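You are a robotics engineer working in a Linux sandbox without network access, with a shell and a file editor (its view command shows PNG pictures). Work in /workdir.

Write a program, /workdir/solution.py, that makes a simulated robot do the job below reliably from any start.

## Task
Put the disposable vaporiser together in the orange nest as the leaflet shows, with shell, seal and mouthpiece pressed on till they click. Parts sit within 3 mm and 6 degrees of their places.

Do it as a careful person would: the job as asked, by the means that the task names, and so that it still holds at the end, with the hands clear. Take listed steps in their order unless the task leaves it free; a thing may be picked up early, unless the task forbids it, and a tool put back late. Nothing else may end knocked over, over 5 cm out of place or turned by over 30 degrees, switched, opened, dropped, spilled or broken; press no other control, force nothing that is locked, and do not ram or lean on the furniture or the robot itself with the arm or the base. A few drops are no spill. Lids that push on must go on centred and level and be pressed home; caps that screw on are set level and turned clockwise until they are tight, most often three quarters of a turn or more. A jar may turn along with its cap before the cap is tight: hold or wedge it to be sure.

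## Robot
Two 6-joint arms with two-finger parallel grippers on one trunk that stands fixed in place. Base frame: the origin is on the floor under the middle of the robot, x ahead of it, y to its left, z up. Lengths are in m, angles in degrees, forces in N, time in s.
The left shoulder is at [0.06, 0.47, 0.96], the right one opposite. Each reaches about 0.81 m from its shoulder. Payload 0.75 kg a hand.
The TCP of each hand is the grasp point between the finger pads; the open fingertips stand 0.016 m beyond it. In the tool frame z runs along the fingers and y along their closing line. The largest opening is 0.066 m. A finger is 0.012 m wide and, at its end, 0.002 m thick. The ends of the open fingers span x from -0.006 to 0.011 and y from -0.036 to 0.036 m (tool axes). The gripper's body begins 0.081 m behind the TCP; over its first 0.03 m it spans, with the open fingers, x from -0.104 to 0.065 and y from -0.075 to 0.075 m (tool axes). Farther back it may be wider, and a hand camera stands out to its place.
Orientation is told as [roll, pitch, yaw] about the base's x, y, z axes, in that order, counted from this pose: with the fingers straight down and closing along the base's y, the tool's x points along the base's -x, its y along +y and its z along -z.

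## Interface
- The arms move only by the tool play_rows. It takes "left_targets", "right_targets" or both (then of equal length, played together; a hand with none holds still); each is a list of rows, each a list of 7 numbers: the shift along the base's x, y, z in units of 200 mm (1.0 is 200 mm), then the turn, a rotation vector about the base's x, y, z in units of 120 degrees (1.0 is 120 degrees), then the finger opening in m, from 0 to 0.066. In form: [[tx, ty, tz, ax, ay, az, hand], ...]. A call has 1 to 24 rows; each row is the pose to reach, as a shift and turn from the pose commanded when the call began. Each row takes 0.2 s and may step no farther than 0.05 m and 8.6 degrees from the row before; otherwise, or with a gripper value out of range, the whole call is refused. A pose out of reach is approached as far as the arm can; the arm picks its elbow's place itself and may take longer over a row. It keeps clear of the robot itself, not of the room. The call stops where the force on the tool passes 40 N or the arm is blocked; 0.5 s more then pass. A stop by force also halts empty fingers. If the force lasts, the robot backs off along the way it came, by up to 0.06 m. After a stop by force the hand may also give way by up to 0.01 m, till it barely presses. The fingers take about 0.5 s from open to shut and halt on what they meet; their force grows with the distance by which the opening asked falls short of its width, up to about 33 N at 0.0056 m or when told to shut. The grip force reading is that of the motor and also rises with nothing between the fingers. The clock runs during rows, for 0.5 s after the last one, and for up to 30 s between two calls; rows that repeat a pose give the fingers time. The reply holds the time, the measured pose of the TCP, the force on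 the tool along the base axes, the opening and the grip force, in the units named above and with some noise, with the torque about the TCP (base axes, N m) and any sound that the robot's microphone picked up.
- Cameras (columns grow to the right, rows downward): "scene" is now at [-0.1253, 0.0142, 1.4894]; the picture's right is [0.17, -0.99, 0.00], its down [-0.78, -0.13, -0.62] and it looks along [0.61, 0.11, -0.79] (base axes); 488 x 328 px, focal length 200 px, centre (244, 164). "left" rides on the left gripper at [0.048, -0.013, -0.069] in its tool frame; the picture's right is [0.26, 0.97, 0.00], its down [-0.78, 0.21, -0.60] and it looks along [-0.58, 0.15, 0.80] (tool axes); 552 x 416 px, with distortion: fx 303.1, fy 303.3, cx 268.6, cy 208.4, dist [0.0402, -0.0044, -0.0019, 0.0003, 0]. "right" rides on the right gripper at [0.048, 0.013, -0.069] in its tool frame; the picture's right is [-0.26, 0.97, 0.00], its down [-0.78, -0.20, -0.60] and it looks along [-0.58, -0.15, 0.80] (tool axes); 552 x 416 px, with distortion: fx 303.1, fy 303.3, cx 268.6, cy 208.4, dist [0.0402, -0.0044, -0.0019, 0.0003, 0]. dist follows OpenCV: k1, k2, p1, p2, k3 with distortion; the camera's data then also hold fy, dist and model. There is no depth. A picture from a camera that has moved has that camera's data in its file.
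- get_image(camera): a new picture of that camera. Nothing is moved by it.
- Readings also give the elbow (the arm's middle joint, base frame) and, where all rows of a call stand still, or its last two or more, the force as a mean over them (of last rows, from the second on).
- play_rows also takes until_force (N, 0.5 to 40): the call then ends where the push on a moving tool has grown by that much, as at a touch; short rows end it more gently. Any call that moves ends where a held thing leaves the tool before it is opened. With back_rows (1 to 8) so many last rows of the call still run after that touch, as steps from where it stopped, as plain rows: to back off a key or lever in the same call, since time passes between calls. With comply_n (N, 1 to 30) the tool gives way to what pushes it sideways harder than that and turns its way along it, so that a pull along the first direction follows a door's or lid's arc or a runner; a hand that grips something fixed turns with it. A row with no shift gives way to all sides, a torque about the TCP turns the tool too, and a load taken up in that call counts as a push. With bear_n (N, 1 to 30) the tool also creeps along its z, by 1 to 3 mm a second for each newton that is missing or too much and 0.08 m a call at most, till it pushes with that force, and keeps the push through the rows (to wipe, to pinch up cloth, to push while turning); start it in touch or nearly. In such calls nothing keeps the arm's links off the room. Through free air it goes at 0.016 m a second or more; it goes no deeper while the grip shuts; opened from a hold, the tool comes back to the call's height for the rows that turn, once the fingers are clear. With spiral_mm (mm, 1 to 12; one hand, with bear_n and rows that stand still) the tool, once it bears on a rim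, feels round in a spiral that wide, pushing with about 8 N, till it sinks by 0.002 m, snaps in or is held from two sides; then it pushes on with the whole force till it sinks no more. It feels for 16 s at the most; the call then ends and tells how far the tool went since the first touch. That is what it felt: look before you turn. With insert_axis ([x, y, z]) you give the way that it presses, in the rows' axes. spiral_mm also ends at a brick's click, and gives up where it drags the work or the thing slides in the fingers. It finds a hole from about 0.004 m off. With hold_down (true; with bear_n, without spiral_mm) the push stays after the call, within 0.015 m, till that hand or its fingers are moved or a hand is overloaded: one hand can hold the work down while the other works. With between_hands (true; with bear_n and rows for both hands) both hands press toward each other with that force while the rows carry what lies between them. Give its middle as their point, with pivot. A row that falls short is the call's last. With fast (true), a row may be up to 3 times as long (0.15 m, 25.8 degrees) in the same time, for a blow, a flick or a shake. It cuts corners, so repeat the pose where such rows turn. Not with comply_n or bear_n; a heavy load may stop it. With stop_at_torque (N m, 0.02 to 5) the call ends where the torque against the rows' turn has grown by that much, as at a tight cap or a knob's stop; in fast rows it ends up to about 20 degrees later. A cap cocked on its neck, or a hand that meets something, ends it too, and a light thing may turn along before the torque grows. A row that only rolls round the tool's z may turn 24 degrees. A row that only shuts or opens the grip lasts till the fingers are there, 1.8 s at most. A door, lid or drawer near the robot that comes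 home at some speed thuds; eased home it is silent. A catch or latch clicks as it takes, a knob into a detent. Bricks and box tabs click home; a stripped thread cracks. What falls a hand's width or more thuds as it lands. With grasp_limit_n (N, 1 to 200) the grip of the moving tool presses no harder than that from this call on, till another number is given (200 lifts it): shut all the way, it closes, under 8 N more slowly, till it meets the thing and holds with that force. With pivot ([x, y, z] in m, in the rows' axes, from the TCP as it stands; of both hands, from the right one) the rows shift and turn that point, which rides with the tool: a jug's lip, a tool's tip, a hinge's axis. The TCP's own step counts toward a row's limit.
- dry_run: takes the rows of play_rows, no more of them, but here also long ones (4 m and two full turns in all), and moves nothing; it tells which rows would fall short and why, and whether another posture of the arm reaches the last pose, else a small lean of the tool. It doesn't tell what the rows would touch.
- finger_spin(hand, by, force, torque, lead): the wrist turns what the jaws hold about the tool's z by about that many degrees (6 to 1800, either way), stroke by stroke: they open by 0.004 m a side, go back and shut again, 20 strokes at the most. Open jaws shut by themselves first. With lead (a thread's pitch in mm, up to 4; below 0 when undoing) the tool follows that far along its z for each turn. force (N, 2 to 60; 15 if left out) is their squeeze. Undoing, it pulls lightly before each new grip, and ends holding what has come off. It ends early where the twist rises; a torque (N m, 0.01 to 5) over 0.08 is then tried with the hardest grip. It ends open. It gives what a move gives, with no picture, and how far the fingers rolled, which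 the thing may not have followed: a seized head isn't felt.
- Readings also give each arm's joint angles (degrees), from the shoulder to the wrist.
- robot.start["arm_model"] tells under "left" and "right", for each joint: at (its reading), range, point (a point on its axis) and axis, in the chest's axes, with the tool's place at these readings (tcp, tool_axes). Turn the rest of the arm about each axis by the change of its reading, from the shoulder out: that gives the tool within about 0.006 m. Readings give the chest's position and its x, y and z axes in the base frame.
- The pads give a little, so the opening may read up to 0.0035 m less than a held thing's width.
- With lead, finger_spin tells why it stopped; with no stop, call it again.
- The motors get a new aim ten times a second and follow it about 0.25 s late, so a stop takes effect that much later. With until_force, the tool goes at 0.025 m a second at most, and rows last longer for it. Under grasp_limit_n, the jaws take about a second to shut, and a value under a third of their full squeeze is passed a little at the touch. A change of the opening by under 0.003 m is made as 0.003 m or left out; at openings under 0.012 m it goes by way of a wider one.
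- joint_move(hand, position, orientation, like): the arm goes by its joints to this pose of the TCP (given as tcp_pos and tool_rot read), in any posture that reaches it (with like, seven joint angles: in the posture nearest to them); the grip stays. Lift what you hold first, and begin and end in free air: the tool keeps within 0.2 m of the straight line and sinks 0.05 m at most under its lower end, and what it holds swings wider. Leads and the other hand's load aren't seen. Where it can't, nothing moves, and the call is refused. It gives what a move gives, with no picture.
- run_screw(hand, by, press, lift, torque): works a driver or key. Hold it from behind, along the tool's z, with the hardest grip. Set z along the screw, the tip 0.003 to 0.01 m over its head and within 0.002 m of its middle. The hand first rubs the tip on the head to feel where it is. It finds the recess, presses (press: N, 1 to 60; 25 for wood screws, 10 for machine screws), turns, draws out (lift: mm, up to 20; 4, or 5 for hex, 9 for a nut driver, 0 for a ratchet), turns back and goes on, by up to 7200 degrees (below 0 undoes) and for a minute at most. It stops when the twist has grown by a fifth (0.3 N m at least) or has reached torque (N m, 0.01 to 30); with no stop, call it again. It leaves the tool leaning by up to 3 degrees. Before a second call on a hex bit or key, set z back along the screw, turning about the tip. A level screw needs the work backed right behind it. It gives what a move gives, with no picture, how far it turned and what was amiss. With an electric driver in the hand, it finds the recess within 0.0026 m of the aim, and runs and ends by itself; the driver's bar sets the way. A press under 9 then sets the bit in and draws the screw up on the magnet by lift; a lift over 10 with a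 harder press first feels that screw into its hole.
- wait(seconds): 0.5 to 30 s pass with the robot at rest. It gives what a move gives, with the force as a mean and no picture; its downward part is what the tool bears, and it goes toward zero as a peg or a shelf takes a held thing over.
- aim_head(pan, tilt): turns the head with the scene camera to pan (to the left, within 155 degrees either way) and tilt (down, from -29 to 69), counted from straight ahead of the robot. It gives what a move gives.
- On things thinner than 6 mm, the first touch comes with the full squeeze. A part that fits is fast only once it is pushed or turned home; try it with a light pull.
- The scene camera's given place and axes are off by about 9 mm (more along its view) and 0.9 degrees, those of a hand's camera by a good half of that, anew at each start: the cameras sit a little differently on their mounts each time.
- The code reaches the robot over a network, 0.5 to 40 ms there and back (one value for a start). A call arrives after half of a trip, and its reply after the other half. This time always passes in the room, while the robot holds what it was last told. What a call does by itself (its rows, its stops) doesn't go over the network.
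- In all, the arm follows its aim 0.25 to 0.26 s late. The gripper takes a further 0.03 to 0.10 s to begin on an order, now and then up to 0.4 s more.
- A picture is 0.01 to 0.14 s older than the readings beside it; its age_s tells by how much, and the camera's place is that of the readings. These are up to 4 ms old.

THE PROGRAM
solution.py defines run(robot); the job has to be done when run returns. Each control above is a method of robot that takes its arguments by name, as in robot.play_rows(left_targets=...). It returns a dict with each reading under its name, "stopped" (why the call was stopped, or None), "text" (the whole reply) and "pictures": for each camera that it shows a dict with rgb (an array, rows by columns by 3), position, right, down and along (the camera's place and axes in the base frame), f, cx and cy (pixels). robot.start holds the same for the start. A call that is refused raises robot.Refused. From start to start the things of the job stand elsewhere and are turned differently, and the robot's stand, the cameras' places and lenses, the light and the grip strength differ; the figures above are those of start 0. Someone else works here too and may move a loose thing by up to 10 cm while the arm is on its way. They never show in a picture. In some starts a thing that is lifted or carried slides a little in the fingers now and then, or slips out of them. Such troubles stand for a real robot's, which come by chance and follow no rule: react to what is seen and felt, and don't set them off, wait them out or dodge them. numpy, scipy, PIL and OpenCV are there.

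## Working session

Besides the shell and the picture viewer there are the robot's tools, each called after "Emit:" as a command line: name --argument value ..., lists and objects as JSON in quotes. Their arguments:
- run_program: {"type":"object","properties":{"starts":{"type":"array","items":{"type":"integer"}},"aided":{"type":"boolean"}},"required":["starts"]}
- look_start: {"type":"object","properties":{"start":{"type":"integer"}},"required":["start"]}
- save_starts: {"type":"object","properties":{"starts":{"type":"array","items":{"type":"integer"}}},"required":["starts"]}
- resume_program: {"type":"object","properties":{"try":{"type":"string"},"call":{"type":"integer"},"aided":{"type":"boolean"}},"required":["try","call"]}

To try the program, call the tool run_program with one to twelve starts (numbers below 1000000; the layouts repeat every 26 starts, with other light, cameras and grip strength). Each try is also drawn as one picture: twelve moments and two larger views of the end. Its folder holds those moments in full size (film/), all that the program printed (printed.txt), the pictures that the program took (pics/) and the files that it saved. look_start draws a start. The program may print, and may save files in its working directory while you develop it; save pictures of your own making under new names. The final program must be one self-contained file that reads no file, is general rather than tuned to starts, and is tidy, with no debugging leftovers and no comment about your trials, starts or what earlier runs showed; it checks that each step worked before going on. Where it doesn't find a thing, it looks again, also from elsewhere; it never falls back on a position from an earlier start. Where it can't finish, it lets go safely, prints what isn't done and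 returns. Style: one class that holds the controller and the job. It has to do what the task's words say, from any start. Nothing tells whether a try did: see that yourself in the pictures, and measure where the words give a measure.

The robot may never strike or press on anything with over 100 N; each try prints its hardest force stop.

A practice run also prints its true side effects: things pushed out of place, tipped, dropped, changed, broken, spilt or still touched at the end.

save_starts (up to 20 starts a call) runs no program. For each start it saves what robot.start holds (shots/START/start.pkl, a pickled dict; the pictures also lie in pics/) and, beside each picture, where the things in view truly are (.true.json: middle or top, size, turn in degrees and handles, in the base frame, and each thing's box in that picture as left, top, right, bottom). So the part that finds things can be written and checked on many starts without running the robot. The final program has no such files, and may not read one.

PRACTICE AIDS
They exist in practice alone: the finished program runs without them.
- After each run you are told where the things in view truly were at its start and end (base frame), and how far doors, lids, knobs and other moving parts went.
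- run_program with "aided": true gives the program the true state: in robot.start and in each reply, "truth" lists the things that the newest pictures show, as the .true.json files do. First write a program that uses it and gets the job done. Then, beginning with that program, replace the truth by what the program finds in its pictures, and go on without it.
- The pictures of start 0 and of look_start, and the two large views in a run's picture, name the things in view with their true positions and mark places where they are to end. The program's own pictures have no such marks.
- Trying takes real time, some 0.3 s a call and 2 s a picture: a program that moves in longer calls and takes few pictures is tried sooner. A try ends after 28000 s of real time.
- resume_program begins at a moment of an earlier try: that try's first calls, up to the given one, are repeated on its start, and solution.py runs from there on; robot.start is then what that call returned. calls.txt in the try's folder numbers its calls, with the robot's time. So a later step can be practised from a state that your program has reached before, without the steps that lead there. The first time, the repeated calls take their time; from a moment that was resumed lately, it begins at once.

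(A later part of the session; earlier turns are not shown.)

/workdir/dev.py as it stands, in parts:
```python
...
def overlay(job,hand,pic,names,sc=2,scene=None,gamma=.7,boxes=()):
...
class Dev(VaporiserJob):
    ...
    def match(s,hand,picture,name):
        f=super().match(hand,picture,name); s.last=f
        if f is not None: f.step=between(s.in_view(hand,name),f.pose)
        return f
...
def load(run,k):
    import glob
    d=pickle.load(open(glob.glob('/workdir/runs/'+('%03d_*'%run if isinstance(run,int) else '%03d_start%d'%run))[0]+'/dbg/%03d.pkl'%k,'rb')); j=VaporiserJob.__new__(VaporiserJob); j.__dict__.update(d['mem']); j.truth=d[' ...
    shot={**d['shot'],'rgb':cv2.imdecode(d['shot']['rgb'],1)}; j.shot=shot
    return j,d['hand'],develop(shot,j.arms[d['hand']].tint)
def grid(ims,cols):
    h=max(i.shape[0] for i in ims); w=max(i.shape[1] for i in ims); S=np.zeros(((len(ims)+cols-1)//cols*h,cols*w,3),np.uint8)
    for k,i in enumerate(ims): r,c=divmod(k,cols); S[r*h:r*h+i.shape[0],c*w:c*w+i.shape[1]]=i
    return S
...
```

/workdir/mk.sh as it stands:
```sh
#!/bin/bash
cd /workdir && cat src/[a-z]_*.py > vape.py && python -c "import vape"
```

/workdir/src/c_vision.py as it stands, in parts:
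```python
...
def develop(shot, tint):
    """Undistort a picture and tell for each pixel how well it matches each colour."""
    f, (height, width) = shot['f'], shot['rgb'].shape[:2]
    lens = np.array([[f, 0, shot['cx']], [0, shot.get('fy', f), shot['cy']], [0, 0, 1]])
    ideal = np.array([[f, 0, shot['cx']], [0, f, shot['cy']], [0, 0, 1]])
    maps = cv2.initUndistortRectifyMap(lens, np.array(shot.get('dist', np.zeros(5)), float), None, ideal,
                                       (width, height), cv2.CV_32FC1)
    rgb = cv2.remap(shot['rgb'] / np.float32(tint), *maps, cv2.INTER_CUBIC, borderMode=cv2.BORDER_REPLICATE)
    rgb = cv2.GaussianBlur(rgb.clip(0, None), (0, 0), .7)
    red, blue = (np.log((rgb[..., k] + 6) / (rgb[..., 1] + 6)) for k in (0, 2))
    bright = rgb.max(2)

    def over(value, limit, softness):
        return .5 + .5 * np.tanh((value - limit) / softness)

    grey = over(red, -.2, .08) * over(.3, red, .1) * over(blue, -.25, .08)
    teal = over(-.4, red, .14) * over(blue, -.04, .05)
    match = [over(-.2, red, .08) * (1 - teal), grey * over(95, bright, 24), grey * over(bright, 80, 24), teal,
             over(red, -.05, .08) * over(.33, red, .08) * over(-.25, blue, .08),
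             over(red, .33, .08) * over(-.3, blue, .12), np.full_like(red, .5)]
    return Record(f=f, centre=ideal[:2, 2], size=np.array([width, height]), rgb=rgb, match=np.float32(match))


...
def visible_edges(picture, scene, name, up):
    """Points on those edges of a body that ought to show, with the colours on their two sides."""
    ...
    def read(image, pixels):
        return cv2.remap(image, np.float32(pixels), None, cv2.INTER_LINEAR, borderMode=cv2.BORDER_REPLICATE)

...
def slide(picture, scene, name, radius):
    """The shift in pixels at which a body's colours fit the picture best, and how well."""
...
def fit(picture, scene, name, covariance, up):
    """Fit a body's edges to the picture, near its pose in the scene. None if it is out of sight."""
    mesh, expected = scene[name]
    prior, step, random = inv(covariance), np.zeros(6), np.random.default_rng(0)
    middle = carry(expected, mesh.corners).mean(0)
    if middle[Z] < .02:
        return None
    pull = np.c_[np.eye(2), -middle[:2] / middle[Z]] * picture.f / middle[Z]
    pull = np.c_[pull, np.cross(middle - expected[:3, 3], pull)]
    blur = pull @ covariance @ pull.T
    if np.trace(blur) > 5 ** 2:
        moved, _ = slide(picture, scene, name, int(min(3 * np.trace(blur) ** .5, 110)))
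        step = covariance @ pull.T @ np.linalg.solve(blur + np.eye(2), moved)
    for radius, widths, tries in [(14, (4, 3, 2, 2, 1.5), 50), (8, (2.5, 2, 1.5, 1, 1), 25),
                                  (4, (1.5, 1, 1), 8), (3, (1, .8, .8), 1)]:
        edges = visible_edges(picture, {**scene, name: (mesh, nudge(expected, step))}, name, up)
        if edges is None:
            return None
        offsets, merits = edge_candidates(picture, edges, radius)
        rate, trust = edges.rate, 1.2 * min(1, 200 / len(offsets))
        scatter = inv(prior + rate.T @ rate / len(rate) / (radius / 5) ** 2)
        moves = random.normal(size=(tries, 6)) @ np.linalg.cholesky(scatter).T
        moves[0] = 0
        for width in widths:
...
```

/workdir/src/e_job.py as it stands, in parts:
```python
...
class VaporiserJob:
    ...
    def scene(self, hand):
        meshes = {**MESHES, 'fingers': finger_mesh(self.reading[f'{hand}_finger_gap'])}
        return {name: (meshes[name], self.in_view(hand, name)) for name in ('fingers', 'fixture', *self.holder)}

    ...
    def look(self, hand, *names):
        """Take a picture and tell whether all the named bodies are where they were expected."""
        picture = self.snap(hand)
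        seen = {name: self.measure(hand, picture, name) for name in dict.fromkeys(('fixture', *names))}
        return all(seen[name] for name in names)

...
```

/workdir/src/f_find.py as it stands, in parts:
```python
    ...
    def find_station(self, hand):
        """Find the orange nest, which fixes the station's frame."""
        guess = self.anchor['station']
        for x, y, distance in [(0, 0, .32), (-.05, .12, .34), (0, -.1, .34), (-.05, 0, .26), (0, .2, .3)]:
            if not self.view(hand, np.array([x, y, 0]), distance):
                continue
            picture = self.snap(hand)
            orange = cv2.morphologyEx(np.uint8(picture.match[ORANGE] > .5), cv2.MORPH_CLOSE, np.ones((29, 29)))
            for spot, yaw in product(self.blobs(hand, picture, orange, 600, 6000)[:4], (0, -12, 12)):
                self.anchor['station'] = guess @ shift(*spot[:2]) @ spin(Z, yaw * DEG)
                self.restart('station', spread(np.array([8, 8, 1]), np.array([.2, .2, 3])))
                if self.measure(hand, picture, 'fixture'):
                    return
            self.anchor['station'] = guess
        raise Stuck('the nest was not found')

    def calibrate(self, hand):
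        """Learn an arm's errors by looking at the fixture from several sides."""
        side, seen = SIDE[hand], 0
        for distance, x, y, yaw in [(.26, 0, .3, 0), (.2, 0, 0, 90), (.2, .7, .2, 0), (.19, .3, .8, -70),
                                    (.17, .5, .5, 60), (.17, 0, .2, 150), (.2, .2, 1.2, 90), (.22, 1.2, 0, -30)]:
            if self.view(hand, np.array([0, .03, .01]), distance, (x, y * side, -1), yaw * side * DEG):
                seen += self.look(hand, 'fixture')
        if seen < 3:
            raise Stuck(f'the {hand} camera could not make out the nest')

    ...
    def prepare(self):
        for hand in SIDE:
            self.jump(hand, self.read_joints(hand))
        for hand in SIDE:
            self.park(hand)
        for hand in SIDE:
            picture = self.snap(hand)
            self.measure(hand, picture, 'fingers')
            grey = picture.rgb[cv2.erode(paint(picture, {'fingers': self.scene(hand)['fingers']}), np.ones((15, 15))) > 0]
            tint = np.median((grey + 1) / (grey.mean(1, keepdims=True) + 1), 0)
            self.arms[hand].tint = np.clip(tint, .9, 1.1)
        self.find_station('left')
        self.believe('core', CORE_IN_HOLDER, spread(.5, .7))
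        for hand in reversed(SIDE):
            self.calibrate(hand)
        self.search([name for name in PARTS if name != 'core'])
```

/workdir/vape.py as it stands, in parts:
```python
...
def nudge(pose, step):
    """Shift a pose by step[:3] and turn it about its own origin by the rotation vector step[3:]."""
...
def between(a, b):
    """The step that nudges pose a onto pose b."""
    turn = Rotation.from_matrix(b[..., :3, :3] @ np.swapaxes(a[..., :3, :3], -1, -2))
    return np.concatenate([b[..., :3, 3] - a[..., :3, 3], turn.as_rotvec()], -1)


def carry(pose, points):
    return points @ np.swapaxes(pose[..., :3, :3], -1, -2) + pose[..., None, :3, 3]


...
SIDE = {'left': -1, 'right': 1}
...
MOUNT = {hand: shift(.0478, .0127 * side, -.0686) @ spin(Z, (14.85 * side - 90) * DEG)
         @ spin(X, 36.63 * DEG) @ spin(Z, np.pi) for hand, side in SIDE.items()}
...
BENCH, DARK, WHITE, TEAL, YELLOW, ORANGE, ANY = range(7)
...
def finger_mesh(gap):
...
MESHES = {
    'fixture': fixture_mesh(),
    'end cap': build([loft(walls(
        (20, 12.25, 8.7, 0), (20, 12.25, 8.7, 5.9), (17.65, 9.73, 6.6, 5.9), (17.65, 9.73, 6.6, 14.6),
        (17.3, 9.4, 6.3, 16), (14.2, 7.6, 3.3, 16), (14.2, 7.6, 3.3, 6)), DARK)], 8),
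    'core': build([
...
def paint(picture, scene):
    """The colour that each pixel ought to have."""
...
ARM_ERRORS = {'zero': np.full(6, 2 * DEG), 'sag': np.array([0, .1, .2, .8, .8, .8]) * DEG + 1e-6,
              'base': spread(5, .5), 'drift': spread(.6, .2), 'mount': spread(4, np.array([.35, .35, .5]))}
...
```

```bash
cd /workdir && ls -l --time-style=full-iso runs/012_start*/dbg/000.pkl | cut -c30- && export OMP_NUM_THREADS=1 OPENBLAS_NUM_THREADS=1 && sed -i "s|glob.glob('/workdir/runs/%03d_\*'%run)\[0\]|glob.glob('/workdir/runs/'+('%03d_*'%run if isinstance(run,int) else '%03d_start%d'%run))[0]|" dev.py && cat > t2.py <<'E'
from dev import *
ims=[]
for r,k in (((12,21),2),((12,21),3),((12,9),1)):
    j,h,p=load(r,k); print(j.arms[h].tint); ims+=[overlay(j,h,p,['fingers'],1,gamma=1),cv2.cvtColor(np.uint8(p.match[ORANGE if k>1 else DARK]*255),cv2.COLOR_GRAY2BGR)]
cv2.imwrite('v/a.png',cv2.resize(grid(ims[::2]+ims[1::2],3),None,fx=.7,fy=.7,interpolation=cv2.INTER_AREA))
E
python t2.py
```

```text
91 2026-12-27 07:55:22.189428623 +0000 runs/012_start21/dbg/000.pkl
06 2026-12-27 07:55:20.636948648 +0000 runs/012_start25/dbg/000.pkl
01 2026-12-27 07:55:22.662889264 +0000 runs/012_start9/dbg/000.pkl
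[0.94 1.03 1.03]
[0.94 1.03 1.03]
[1. 1. 1.]
```

View /workdir/v/a.png

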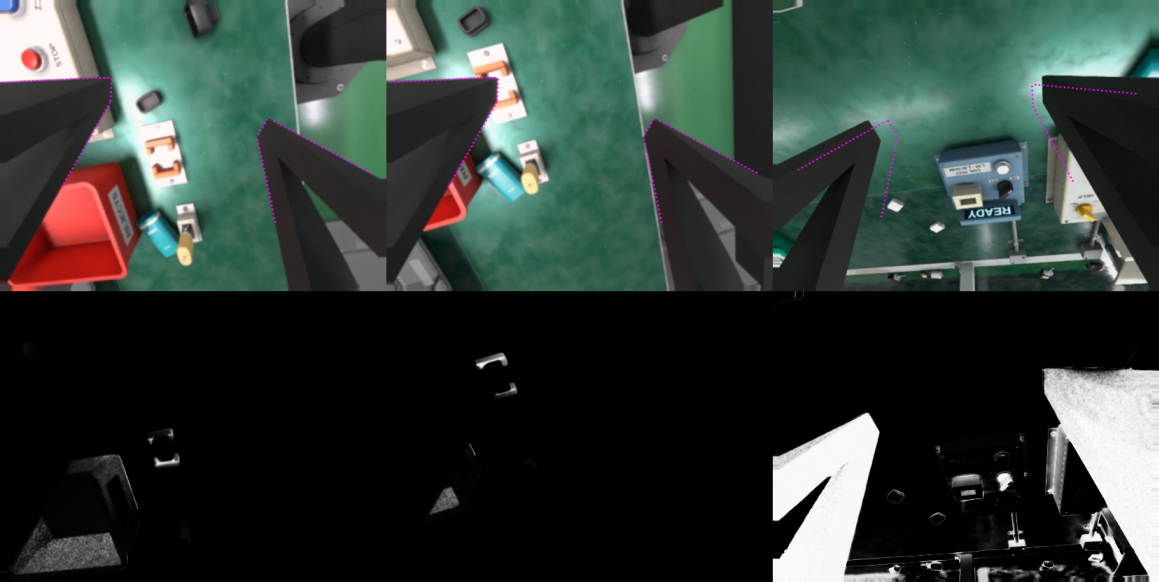

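```bash
cd /workdir && export OMP_NUM_THREADS=1 OPENBLAS_NUM_THREADS=1 && cat > col2.py <<'E'
from dev import *
import glob,re
D={k:[] for k in range(6)}; rng=np.random.default_rng(0)
for f in sorted(glob.glob('runs/*/events.pkl')):
    r,s=map(int,re.findall(r'runs/(\d+)_start(\d+)',f)[0])
    if len(sys.argv)>1 and r<int(sys.argv[1]): continue
    ev=[e for e in pickle.load(open(f,'rb')) if e['ok'] and e['name']!='fingers']
    for e in [ev[i] for i in rng.permutation(len(ev))[:25]]:
        j,h,p=load((r,s),e['k']); sc=j.scene(h); body={e['name']:(MESHES[e['name']],e['fit'].pose)}
        L=paint(p,body); hid=cv2.dilate(paint(p,{k:v for k,v in sc.items() if k not in(e['name'],'fixture')}),np.ones((15,15)))>0
        near=cv2.dilate(L,np.ones((41,41)))>0
        for c in range(6):
            m=(cv2.erode(np.uint8(L==c),np.ones((5,5)) if c else np.ones((11,11)))>0)&~hid&near
            if m.sum()>5: D[c].append(p.rgb[m][rng.integers(m.sum(),size=150)])
j,h,p=load((12,21),2); print(p.rgb[200:260:4,222:250:9].round().astype(int).reshape(15,-1))
im=np.full((500,1100,3),255,np.uint8); col=[(0,140,0),(0,0,0),(200,0,200),(255,160,0),(0,200,230),(0,80,255)]
for c in D:
    if not D[c]: continue
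    x=np.vstack(D[c]); a,b=(np.log((x[:,k]+6)/(x[:,1]+6)) for k in(0,2)); v=x.max(1)
    for u,w,z in zip(a,b,v): cv2.circle(im,(int(350+u*200),int(120-w*300)),0,col[c]); cv2.circle(im,(int(900+u*200),int(490-z*1.8)),0,col[c])
    print(c,np.percentile(np.c_[a,b,v],[2,10,50,90,98],axis=0).T.round(2).tolist())
for t in np.arange(-1.5,1.1,.5): cv2.putText(im,'%.1f'%t,(int(340+t*200),495),0,.4,(0,0,0)); cv2.putText(im,'%.1f'%t,(0,int(120-t*300)),0,.4,(0,0,0))
cv2.imwrite('v/a.png',im)
E
python col2.py
```

```text
[[197 138 113 258 187 150 270 194 153 116  91  84]
 [270 204 165 270 201 162 260 172 131 146 115 105]
 [257 187 156 268 225 211 264 196 169 188 152 143]
 [263 240 237 270 248 247 268 221 205 240 207 201]
 [265 243 242 270 249 247 270 248 244 270 248 246]
 [270 249 247 270 249 247 270 249 247 270 249 247]
 [270 249 247 270 248 247 270 248 246 270 249 247]
 [270 249 246 270 248 246 270 249 247 238 213 211]
 [254 232 230 270 249 247 270 249 247 165 113  96]
 [134  89  77 219 204 203 270 248 247 266 181 140]
 [210 124  88 125 101  95 144 111 104 252 158 115]
 [243 156 117 134  71  48 198 110  74 249 147  99]
 [243 153 112 259 166 123 270 187 144 270 187 144]
 [266 197 160 266 197 161 266 208 181 269 235 222]
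 [258 232 218 270 247 242 269 248 246 264 244 243]]
0 [[-0.8, -0.68, -0.49, -0.18, -0.01], [-0.3, -0.23, -0.14, -0.05, -0.02], [37.98, 73.1, 116.15, 206.63, 247.48]]
1 [[-0.3, -0.17, -0.02, 0.06, 0.11], [-0.27, -0.2, -0.07, 0.04, 0.07], [14.85, 29.31, 63.2, 195.19, 230.27]]
2 [[-0.05, -0.02, 0.06, 0.1, 0.13], [-0.09, -0.03, -0.0, 0.02, 0.02], [90.81, 126.42, 241.35, 266.78, 277.85]]
3 [[-1.93, -1.5, -0.54, -0.24, -0.11], [0.01, 0.02, 0.05, 0.07, 0.09], [83.63, 133.07, 195.12, 231.74, 241.06]]
4 [[0.01, 0.07, 0.13, 0.15, 0.17], [-0.5, -0.48, -0.45, -0.37, -0.34], [108.32, 114.21, 129.1, 238.05, 254.82]]
5 [[0.31, 0.42, 0.55, 0.68, 0.76], [-0.75, -0.63, -0.45, -0.24, -0.17], [64.78, 83.68, 204.58, 265.4, 273.0]]
```

View /workdir/v/a.png

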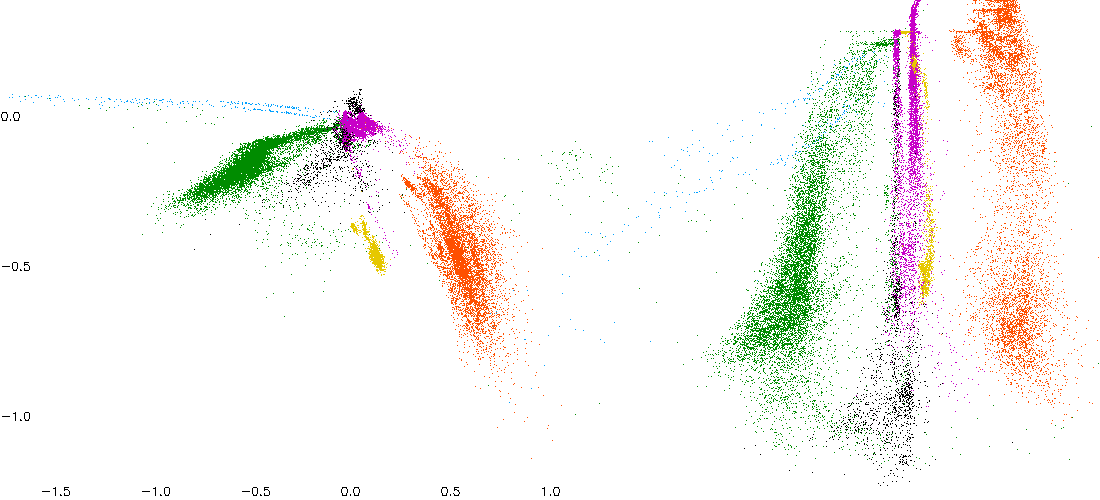

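```bash
cd /workdir && export OMP_NUM_THREADS=1 OPENBLAS_NUM_THREADS=1 && cat > ed.py <<'E'
def rep(f,a,b,n=1):
    f='/workdir/src/'+f if not f.startswith('/') else f
    s=open(f).read(); assert s.count(a)>=1,('missing',a[:60]); assert n==0 or s.count(a)==n,('count',s.count(a),a[:60]); open(f,'w').write(s.replace(a,b))
def span(f,a,b,new):
    f='/workdir/src/'+f if not f.startswith('/') else f
    s=open(f).read(); i=s.index(a); k=s.index(b,i+1) if b else len(s); open(f,'w').write(s[:i]+new+s[k:])
E
python - <<'E'
from ed import *
rep('c_vision.py',"rgb.clip(0, None)","rgb.clip(0, 250)")
span('c_vision.py',"    grey = over(","    return Record(f=f",'''    grey = over(red, -.2, .08) * over(.22, red, .06) * over(blue, -.25, .08)
    teal = over(-.25, red, .12) * over(blue, -.02, .035)
    match = [over(-.17, red, .08) * (1 - teal), grey * over(105, bright, 30), grey * over(bright, 80, 24), teal,
             over(red, -.12, .08) * over(.26, red, .06) * over(-.24, blue, .08),
             over(red, .22, .06) * over(-.3 * red, blue, .08), np.full_like(red, .5)]
''')
span('c_vision.py',"    middle = carry(expected","        edges = visible_edges(picture, {**scene",'''    edges = visible_edges(picture, scene, name, up)
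    if edges is None:
        return None
    stages = [(14, (4, 3, 2, 2, 1.5), 50), (8, (2.5, 2, 1.5, 1, 1), 25), (4, (1.5, 1, 1), 8), (3, (1, .8, .8), 1)]
    blur = np.mean((edges.rate @ covariance * edges.rate).sum(1)) ** .5
    if blur > 4:
        moved, _ = slide(picture, scene, name, int(min(4 * blur, 110)))
        step = np.linalg.solve(edges.rate.T @ edges.rate / 50 + prior, edges.rate.T @ edges.across @ moved / 50)
        stages.insert(0, (28, (8, 6, 4, 3, 2, 2), 80))
    for radius, widths, tries in stages:
''')
rep('f_find.py',"np.clip(tint, .9, 1.1)","np.clip(tint, .88, 1.12) ** .7")
rep('f_find.py',"orange, 600, 6000","orange, 300, 6000")
rep('f_find.py',"seen += self.look(hand, 'fixture')","seen += self.look(hand, 'fixture', 'fingers')")
E
./mk.sh && cat > t8.py <<'E'
from dev import *
par,G=pickle.load(open('fing.pkl','rb')); out=[]
for s in range(40):
    d=pickle.load(open(f'shots/{s}/start.pkl','rb'))
    for h in SIDE:
        p=develop(d['pictures'][h],np.ones(3)); Z0=inv(MOUNT[h]); r=between(Z0,inv(nudge(MOUNT[h],1e-6*np.eye(6)))).T/1e-6
        f=fit(p,{'fingers':(finger_mesh(.066),Z0)},'fingers',r@np.diag(ARM_ERRORS['mount']**2)@r.T,np.array([0,0,-1.]))
        e=between(inv(G[s,h]),f.pose)*U; out.append(np.r_[f.quality,f.surprise,e])
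        if f.quality<.75 or norm(e[:3])>1.2: print(s,h,out[-1])
print(np.median(np.abs(out),0))
E
python t8.py
```

```text
1 left [ 0.7   1.57 -0.03 -0.07  0.06 -0.04  0.05 -0.02]
2 left [  0.96   3.79   4.76   4.05 -10.51   0.01  -0.3    1.64]
3 left [  0.56   2.78   3.83   5.04 -12.84  -0.65  -0.39   1.15]
4 right [ 0.94  2.52 -2.66  4.02 -9.69  0.07  0.31 -0.72]
8 right [ 0.71  1.78 -0.   -0.05  0.01  0.   -0.01  0.01]
9 right [  0.87   4.25  -5.28   6.88 -16.72  -0.26   0.65  -1.39]
12 left [ 0.88  4.1   3.53  4.12 -9.31 -0.11 -0.52  0.69]
13 left [ 0.5   2.1   1.64  2.53 -6.67 -0.06 -0.45  0.52]
14 left [  0.86   4.07   6.15   5.17 -17.64   0.07   0.1   -0.04]
14 right [  0.93   3.98  -3.7    4.08 -11.     0.28   0.24  -1.39]
16 right [ 0.42  2.19 -3.37  2.99 -9.97 -0.09 -0.33  0.32]
18 right [ 0.86  3.02 -3.    3.68 -9.07 -0.11  0.66 -0.76]
19 right [ 0.7   1.25 -0.05 -0.06  0.06  0.01  0.11  0.  ]
20 left [ 0.53  1.31  9.2   1.48  5.08  0.4  -0.4   1.15]
21 left [ 0.86  2.44  1.88  2.35 -5.91  0.07 -0.31  0.6 ]
23 left [ 0.72  1.14  0.03 -0.11  0.21 -0.01  0.01  0.01]
24 left [ 0.51  2.39  0.05 -0.09  0.09  0.03 -0.07  0.04]
28 left [ 0.92  2.04  3.03  3.22 -8.39  0.26 -0.24  1.06]
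29 left [ 0.79  2.06  1.35  1.44 -3.83 -0.04 -0.39  0.42]
29 right [ 0.89  2.31 -2.18  2.31 -6.43  0.18  0.11 -0.9 ]
31 left [ 0.64  2.41 -0.05 -0.07  0.03 -0.1   0.12  0.01]
32 left [ 0.98  2.88  2.35  3.56 -8.34  0.03 -0.34  0.51]
35 left [ 0.66  1.56 -0.03 -0.07  0.02 -0.04  0.08  0.  ]
37 left [ 0.97  2.67  1.74  1.85 -4.55  0.   -0.08  0.56]
38 left [ 0.76  3.06  2.46  3.18 -8.2  -0.21 -0.54  0.63]
39 left [  0.86   2.37   4.39   5.74 -14.03  -0.49  -0.52   1.14]
[0.86 1.95 0.03 0.07 0.06 0.03 0.07 0.01]
```

```bash
cd /workdir && export OMP_NUM_THREADS=1 OPENBLAS_NUM_THREADS=1 && cat > t8b.py <<'E'
from dev import *
par,G=pickle.load(open('fing.pkl','rb')); ims=[]
for s,h in [(2,'left'),(9,'right'),(14,'left'),(32,'left'),(20,'left'),(24,'left')]:
    d=pickle.load(open(f'shots/{s}/start.pkl','rb'))
    p=develop(d['pictures'][h],np.ones(3)); Z0=inv(MOUNT[h]); r=between(Z0,inv(nudge(MOUNT[h],1e-6*np.eye(6)))).T/1e-6
    f=fit(p,{'fingers':(finger_mesh(.066),Z0)},'fingers',r@np.diag(ARM_ERRORS['mount']**2)@r.T,np.array([0,0,-1.]))
    im=np.uint8(255*(p.rgb[:,:,::-1]/255)**.6).copy(); print(between(MOUNT[h],inv(f.pose))*U,between(MOUNT[h],G[s,h])*U)
    for T,c in((f.pose,(255,0,255)),(inv(G[s,h]),(0,255,255))):
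        for u in visible_edges(p,{'fingers':(finger_mesh(.066),T)},'fingers',np.array([0,0,1.])).pixels: cv2.circle(im,tuple(map(int,u.round())),1,c,-1)
    ims.append(im[60:360])
cv2.imwrite('v/a.png',cv2.resize(grid(ims,3),None,fx=.75,fy=.75,interpolation=cv2.INTER_AREA))
E
python t8b.py
```

```text
[-0.52  8.91 11.45 -0.26  0.17 -0.3 ] [ 3.36 13.17  0.38 -0.97  0.37  1.2 ]
[-9.05  0.01 13.9   0.04  0.3   0.17] [-3.04 -4.64 -3.47  0.41  0.13 -1.33]
[-4.11  3.03 14.4  -0.33 -0.37  0.05] [ 3.63  7.12 -2.87 -0.37 -0.29 -0.05]
[-9.88 -1.28  5.42 -0.15 -0.05  0.12] [-7.14  0.83 -3.43 -0.17 -0.01  0.74]
[-3.16 -2.75  0.12 -0.21 -0.03  0.25] [-5.38  7.79  2.94 -0.46  0.46  1.41]
[ 7.37 -0.35 -5.49  0.06 -0.03 -0.32] [ 7.39 -0.19 -5.39  0.1  -0.01 -0.25]
```

View /workdir/v/a.png

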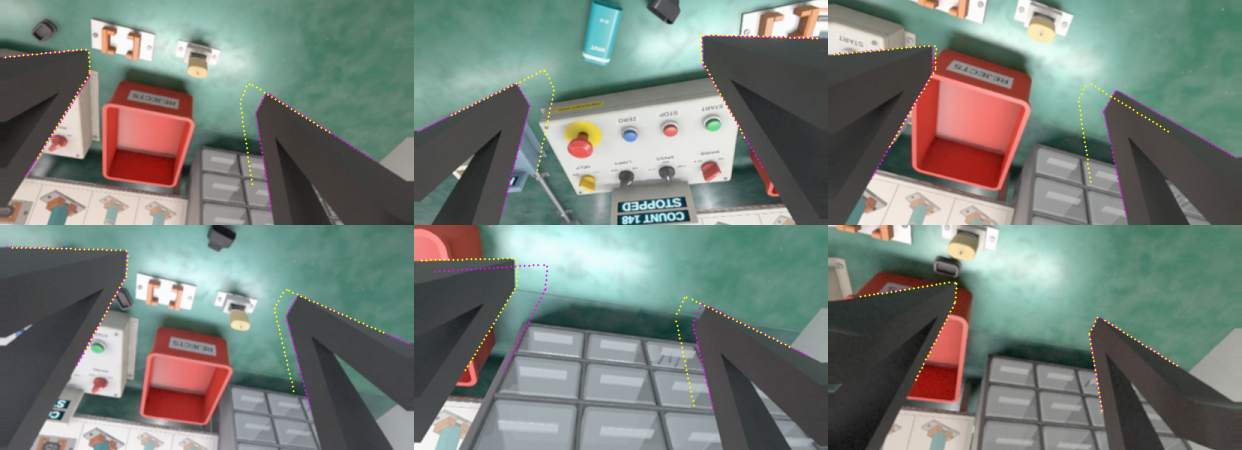

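```bash
cd /workdir; ls; wc -l src/*.py dev.py; cat src/a_head.py
```

```text
__pycache__
an1.py
an2.py
base.py
camT.pkl
col1.py
col2.py
crop.py
dev.py
ed.py
fing.pkl
fit1.py
fit2.py
fit3.py
kin1.py
mk.py
mk.sh
par.pkl
pics
runs
shapes.py
sheet.py
shots
solution.py
src
start0
t1.py
t2.py
t3.py
t4.py
t5.py
t6.py
t7.py
t8.py
t8b.py
tab.py
truth.pkl
v
vape.py
views.pkl
vis.py
  126 src/a_head.py
  121 src/b_shapes.py
  192 src/c_vision.py
   80 src/d_station.py
  244 src/e_job.py
  121 src/f_find.py
   72 dev.py
  956 total
"""Put a disposable vaporiser together in its orange nest.

The arms are soft and their readings are off, so the job is steered by the hand cameras. Edge
models of the nest, the fingers and the parts are fitted to each picture, and one Kalman filter
learns from these fits both the arms' errors and where the parts are, on the bench or in a hand.
A planner picks arm and grasp for each part, with a stop on the bench where no single grasp will do.

Poses are 4 x 4 matrices in metres. The station frame has its origin on the bench under the middle
of the nest, x away from the robot and z up. A part's frame lies in its middle, with x along its
width, y through its thickness and z toward the mouthpiece.
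"""
from itertools import accumulate, product
from types import SimpleNamespace as Record

import cv2
import numpy as np
from numpy.linalg import inv, norm
from scipy.spatial.transform import Rotation

MM, DEG = 1e-3, np.pi / 180
X, Y, Z = range(3)


# ---------------------------------------------------------------- poses

def shift(x=0., y=0., z=0.):
    """Pure translation; like most helpers here it also takes arrays."""
    place = np.stack(np.broadcast_arrays(x, y, z), -1)
    pose = np.tile(np.eye(4), place.shape[:-1] + (1, 1))
    pose[..., :3, 3] = place
    return pose


def spin(axis, angle):
    """Pure rotation about one of the axes."""
    pose, i, j = shift(np.zeros(np.shape(angle))), (axis + 1) % 3, (axis + 2) % 3
    pose[..., i, i] = pose[..., j, j] = np.cos(angle)
    pose[..., j, i], pose[..., i, j] = np.sin(angle), -np.sin(angle)
    return pose


def nudge(pose, step):
    """Shift a pose by step[:3] and turn it about its own origin by the rotation vector step[3:]."""
    step = np.array(step, float)
    turn = Rotation.from_rotvec(step[..., 3:]).as_matrix() @ pose[..., :3, :3]
    moved = shift(*np.moveaxis(pose[..., :3, 3] + step[..., :3], -1, 0))
    moved[..., :3, :3] = turn
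    return moved


def between(a, b):
    """The step that nudges pose a onto pose b."""
    turn = Rotation.from_matrix(b[..., :3, :3] @ np.swapaxes(a[..., :3, :3], -1, -2))
    return np.concatenate([b[..., :3, 3] - a[..., :3, 3], turn.as_rotvec()], -1)


def carry(pose, points):
    return points @ np.swapaxes(pose[..., :3, :3], -1, -2) + pose[..., None, :3, 3]


def spread(mm, degrees):
    """Standard deviations of a step."""
    return np.r_[np.ones(3) * mm * MM, np.ones(3) * degrees * DEG]


# ---------------------------------------------------------------- the arms

SIDE = {'left': -1, 'right': 1}
SHOULDER = {hand: shift(.06, -.47 * side, .96) for hand, side in SIDE.items()}
MOUNT = {hand: shift(.0478, .0127 * side, -.0686) @ spin(Z, (14.85 * side - 90) * DEG)
         @ spin(X, 36.63 * DEG) @ spin(Z, np.pi) for hand, side in SIDE.items()}
TOOL_DOWN = spin(Y, np.pi)
UPPER_ARM, ELBOW_OFFSET, FOREARM, HAND_LENGTH = .3, .06, .3, .1997
JOINT_RANGE = np.array([[-100, -70, 26, -150, 14, -165], [100, 66, 160, 150, 120, 165]]) * DEG
JOINT_STIFFNESS = np.array([43., 265, 227, 10, 37, 10])


def links(hand, q):
    """Frames of the six links, the last at the TCP, relative to the shoulder."""
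    q, side = np.moveaxis(q, -1, 0), SIDE[hand]
    return list(accumulate([
        spin(Z, side * q[0]), spin(Y, q[1]), shift(ELBOW_OFFSET, 0, UPPER_ARM) @ spin(Y, q[2]),
        shift(z=FOREARM) @ spin(Z, side * q[3]), spin(Y, q[4]),
        spin(Z, side * q[5]) @ shift(z=HAND_LENGTH)], np.matmul))


def joints_for(hand, pose):
    """Joint angles for a tool pose relative to the shoulder; a pose too far off gives a straight arm."""
    x, y, z = np.moveaxis(pose[..., :3, 3] - HAND_LENGTH * pose[..., :3, Z], -1, 0)
    upper, lean = np.hypot(ELBOW_OFFSET, UPPER_ARM), np.arctan2(ELBOW_OFFSET, UPPER_ARM)
    bend = np.arccos(np.clip((x * x + y * y + z * z - upper ** 2 - FOREARM ** 2) / (2 * upper * FOREARM), -1, 1))
    waist, elbow, side = np.arctan2(y, x), bend + lean, SIDE[hand]
    shoulder = (np.arctan2(np.hypot(x, y), z) - lean
                - np.arctan2(FOREARM * np.sin(bend), upper + FOREARM * np.cos(bend)))
    m = spin(Y, -shoulder - elbow) @ spin(Z, -waist) @ pose
    return np.stack([side * waist, shoulder, elbow, side * np.arctan2(m[..., 1, 2], m[..., 0, 2]),
                     np.arccos(np.clip(m[..., 2, 2], -1, 1)), side * np.arctan2(m[..., 2, 1], -m[..., 2, 0])], -1)


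def joint_margin(q):
    return np.minimum(q - JOINT_RANGE[0], JOINT_RANGE[1] - q).min(-1)


def joint_torques(hand, frames, point, force, upto=6):
    """Torques that a force on a point of link number upto puts on the joints."""
    side, torques = SIDE[hand], []
    for k, (axis, sign) in enumerate([(Z, side), (Y, 1), (Y, 1), (Z, side), (Y, 1), (Z, side)]):
        moment = np.cross(point - frames[k][..., :3, 3], force)
        torques.append(sign * (k < upto) * (moment * frames[k][..., :3, axis]).sum(-1))
    return np.stack(torques, -1)


def gravity_torques(hand, q):
    frames = links(hand, q)
    masses = [(2, (.04, 0, .21), .8), (3, (0, 0, .15), .75), (6, (-.005, 0, -.115), .75)]
    return sum(joint_torques(hand, frames, (frames[link - 1] @ shift(*at))[..., :3, 3], [0, 0, -9.81 * kg], link)
               for link, at, kg in masses)


def joint_play(hand, q):
    """Middle and half width of the band in which friction leaves a joint off its command."""
    reach = norm(links(hand, q)[3][:2, 3])
    return (np.array([0, 3. * reach, .31, -.01, .03, .02]) * DEG,
            np.array([.14, .42 + 1.55 * reach, .31, .11, .19, .15]) * DEG)
```

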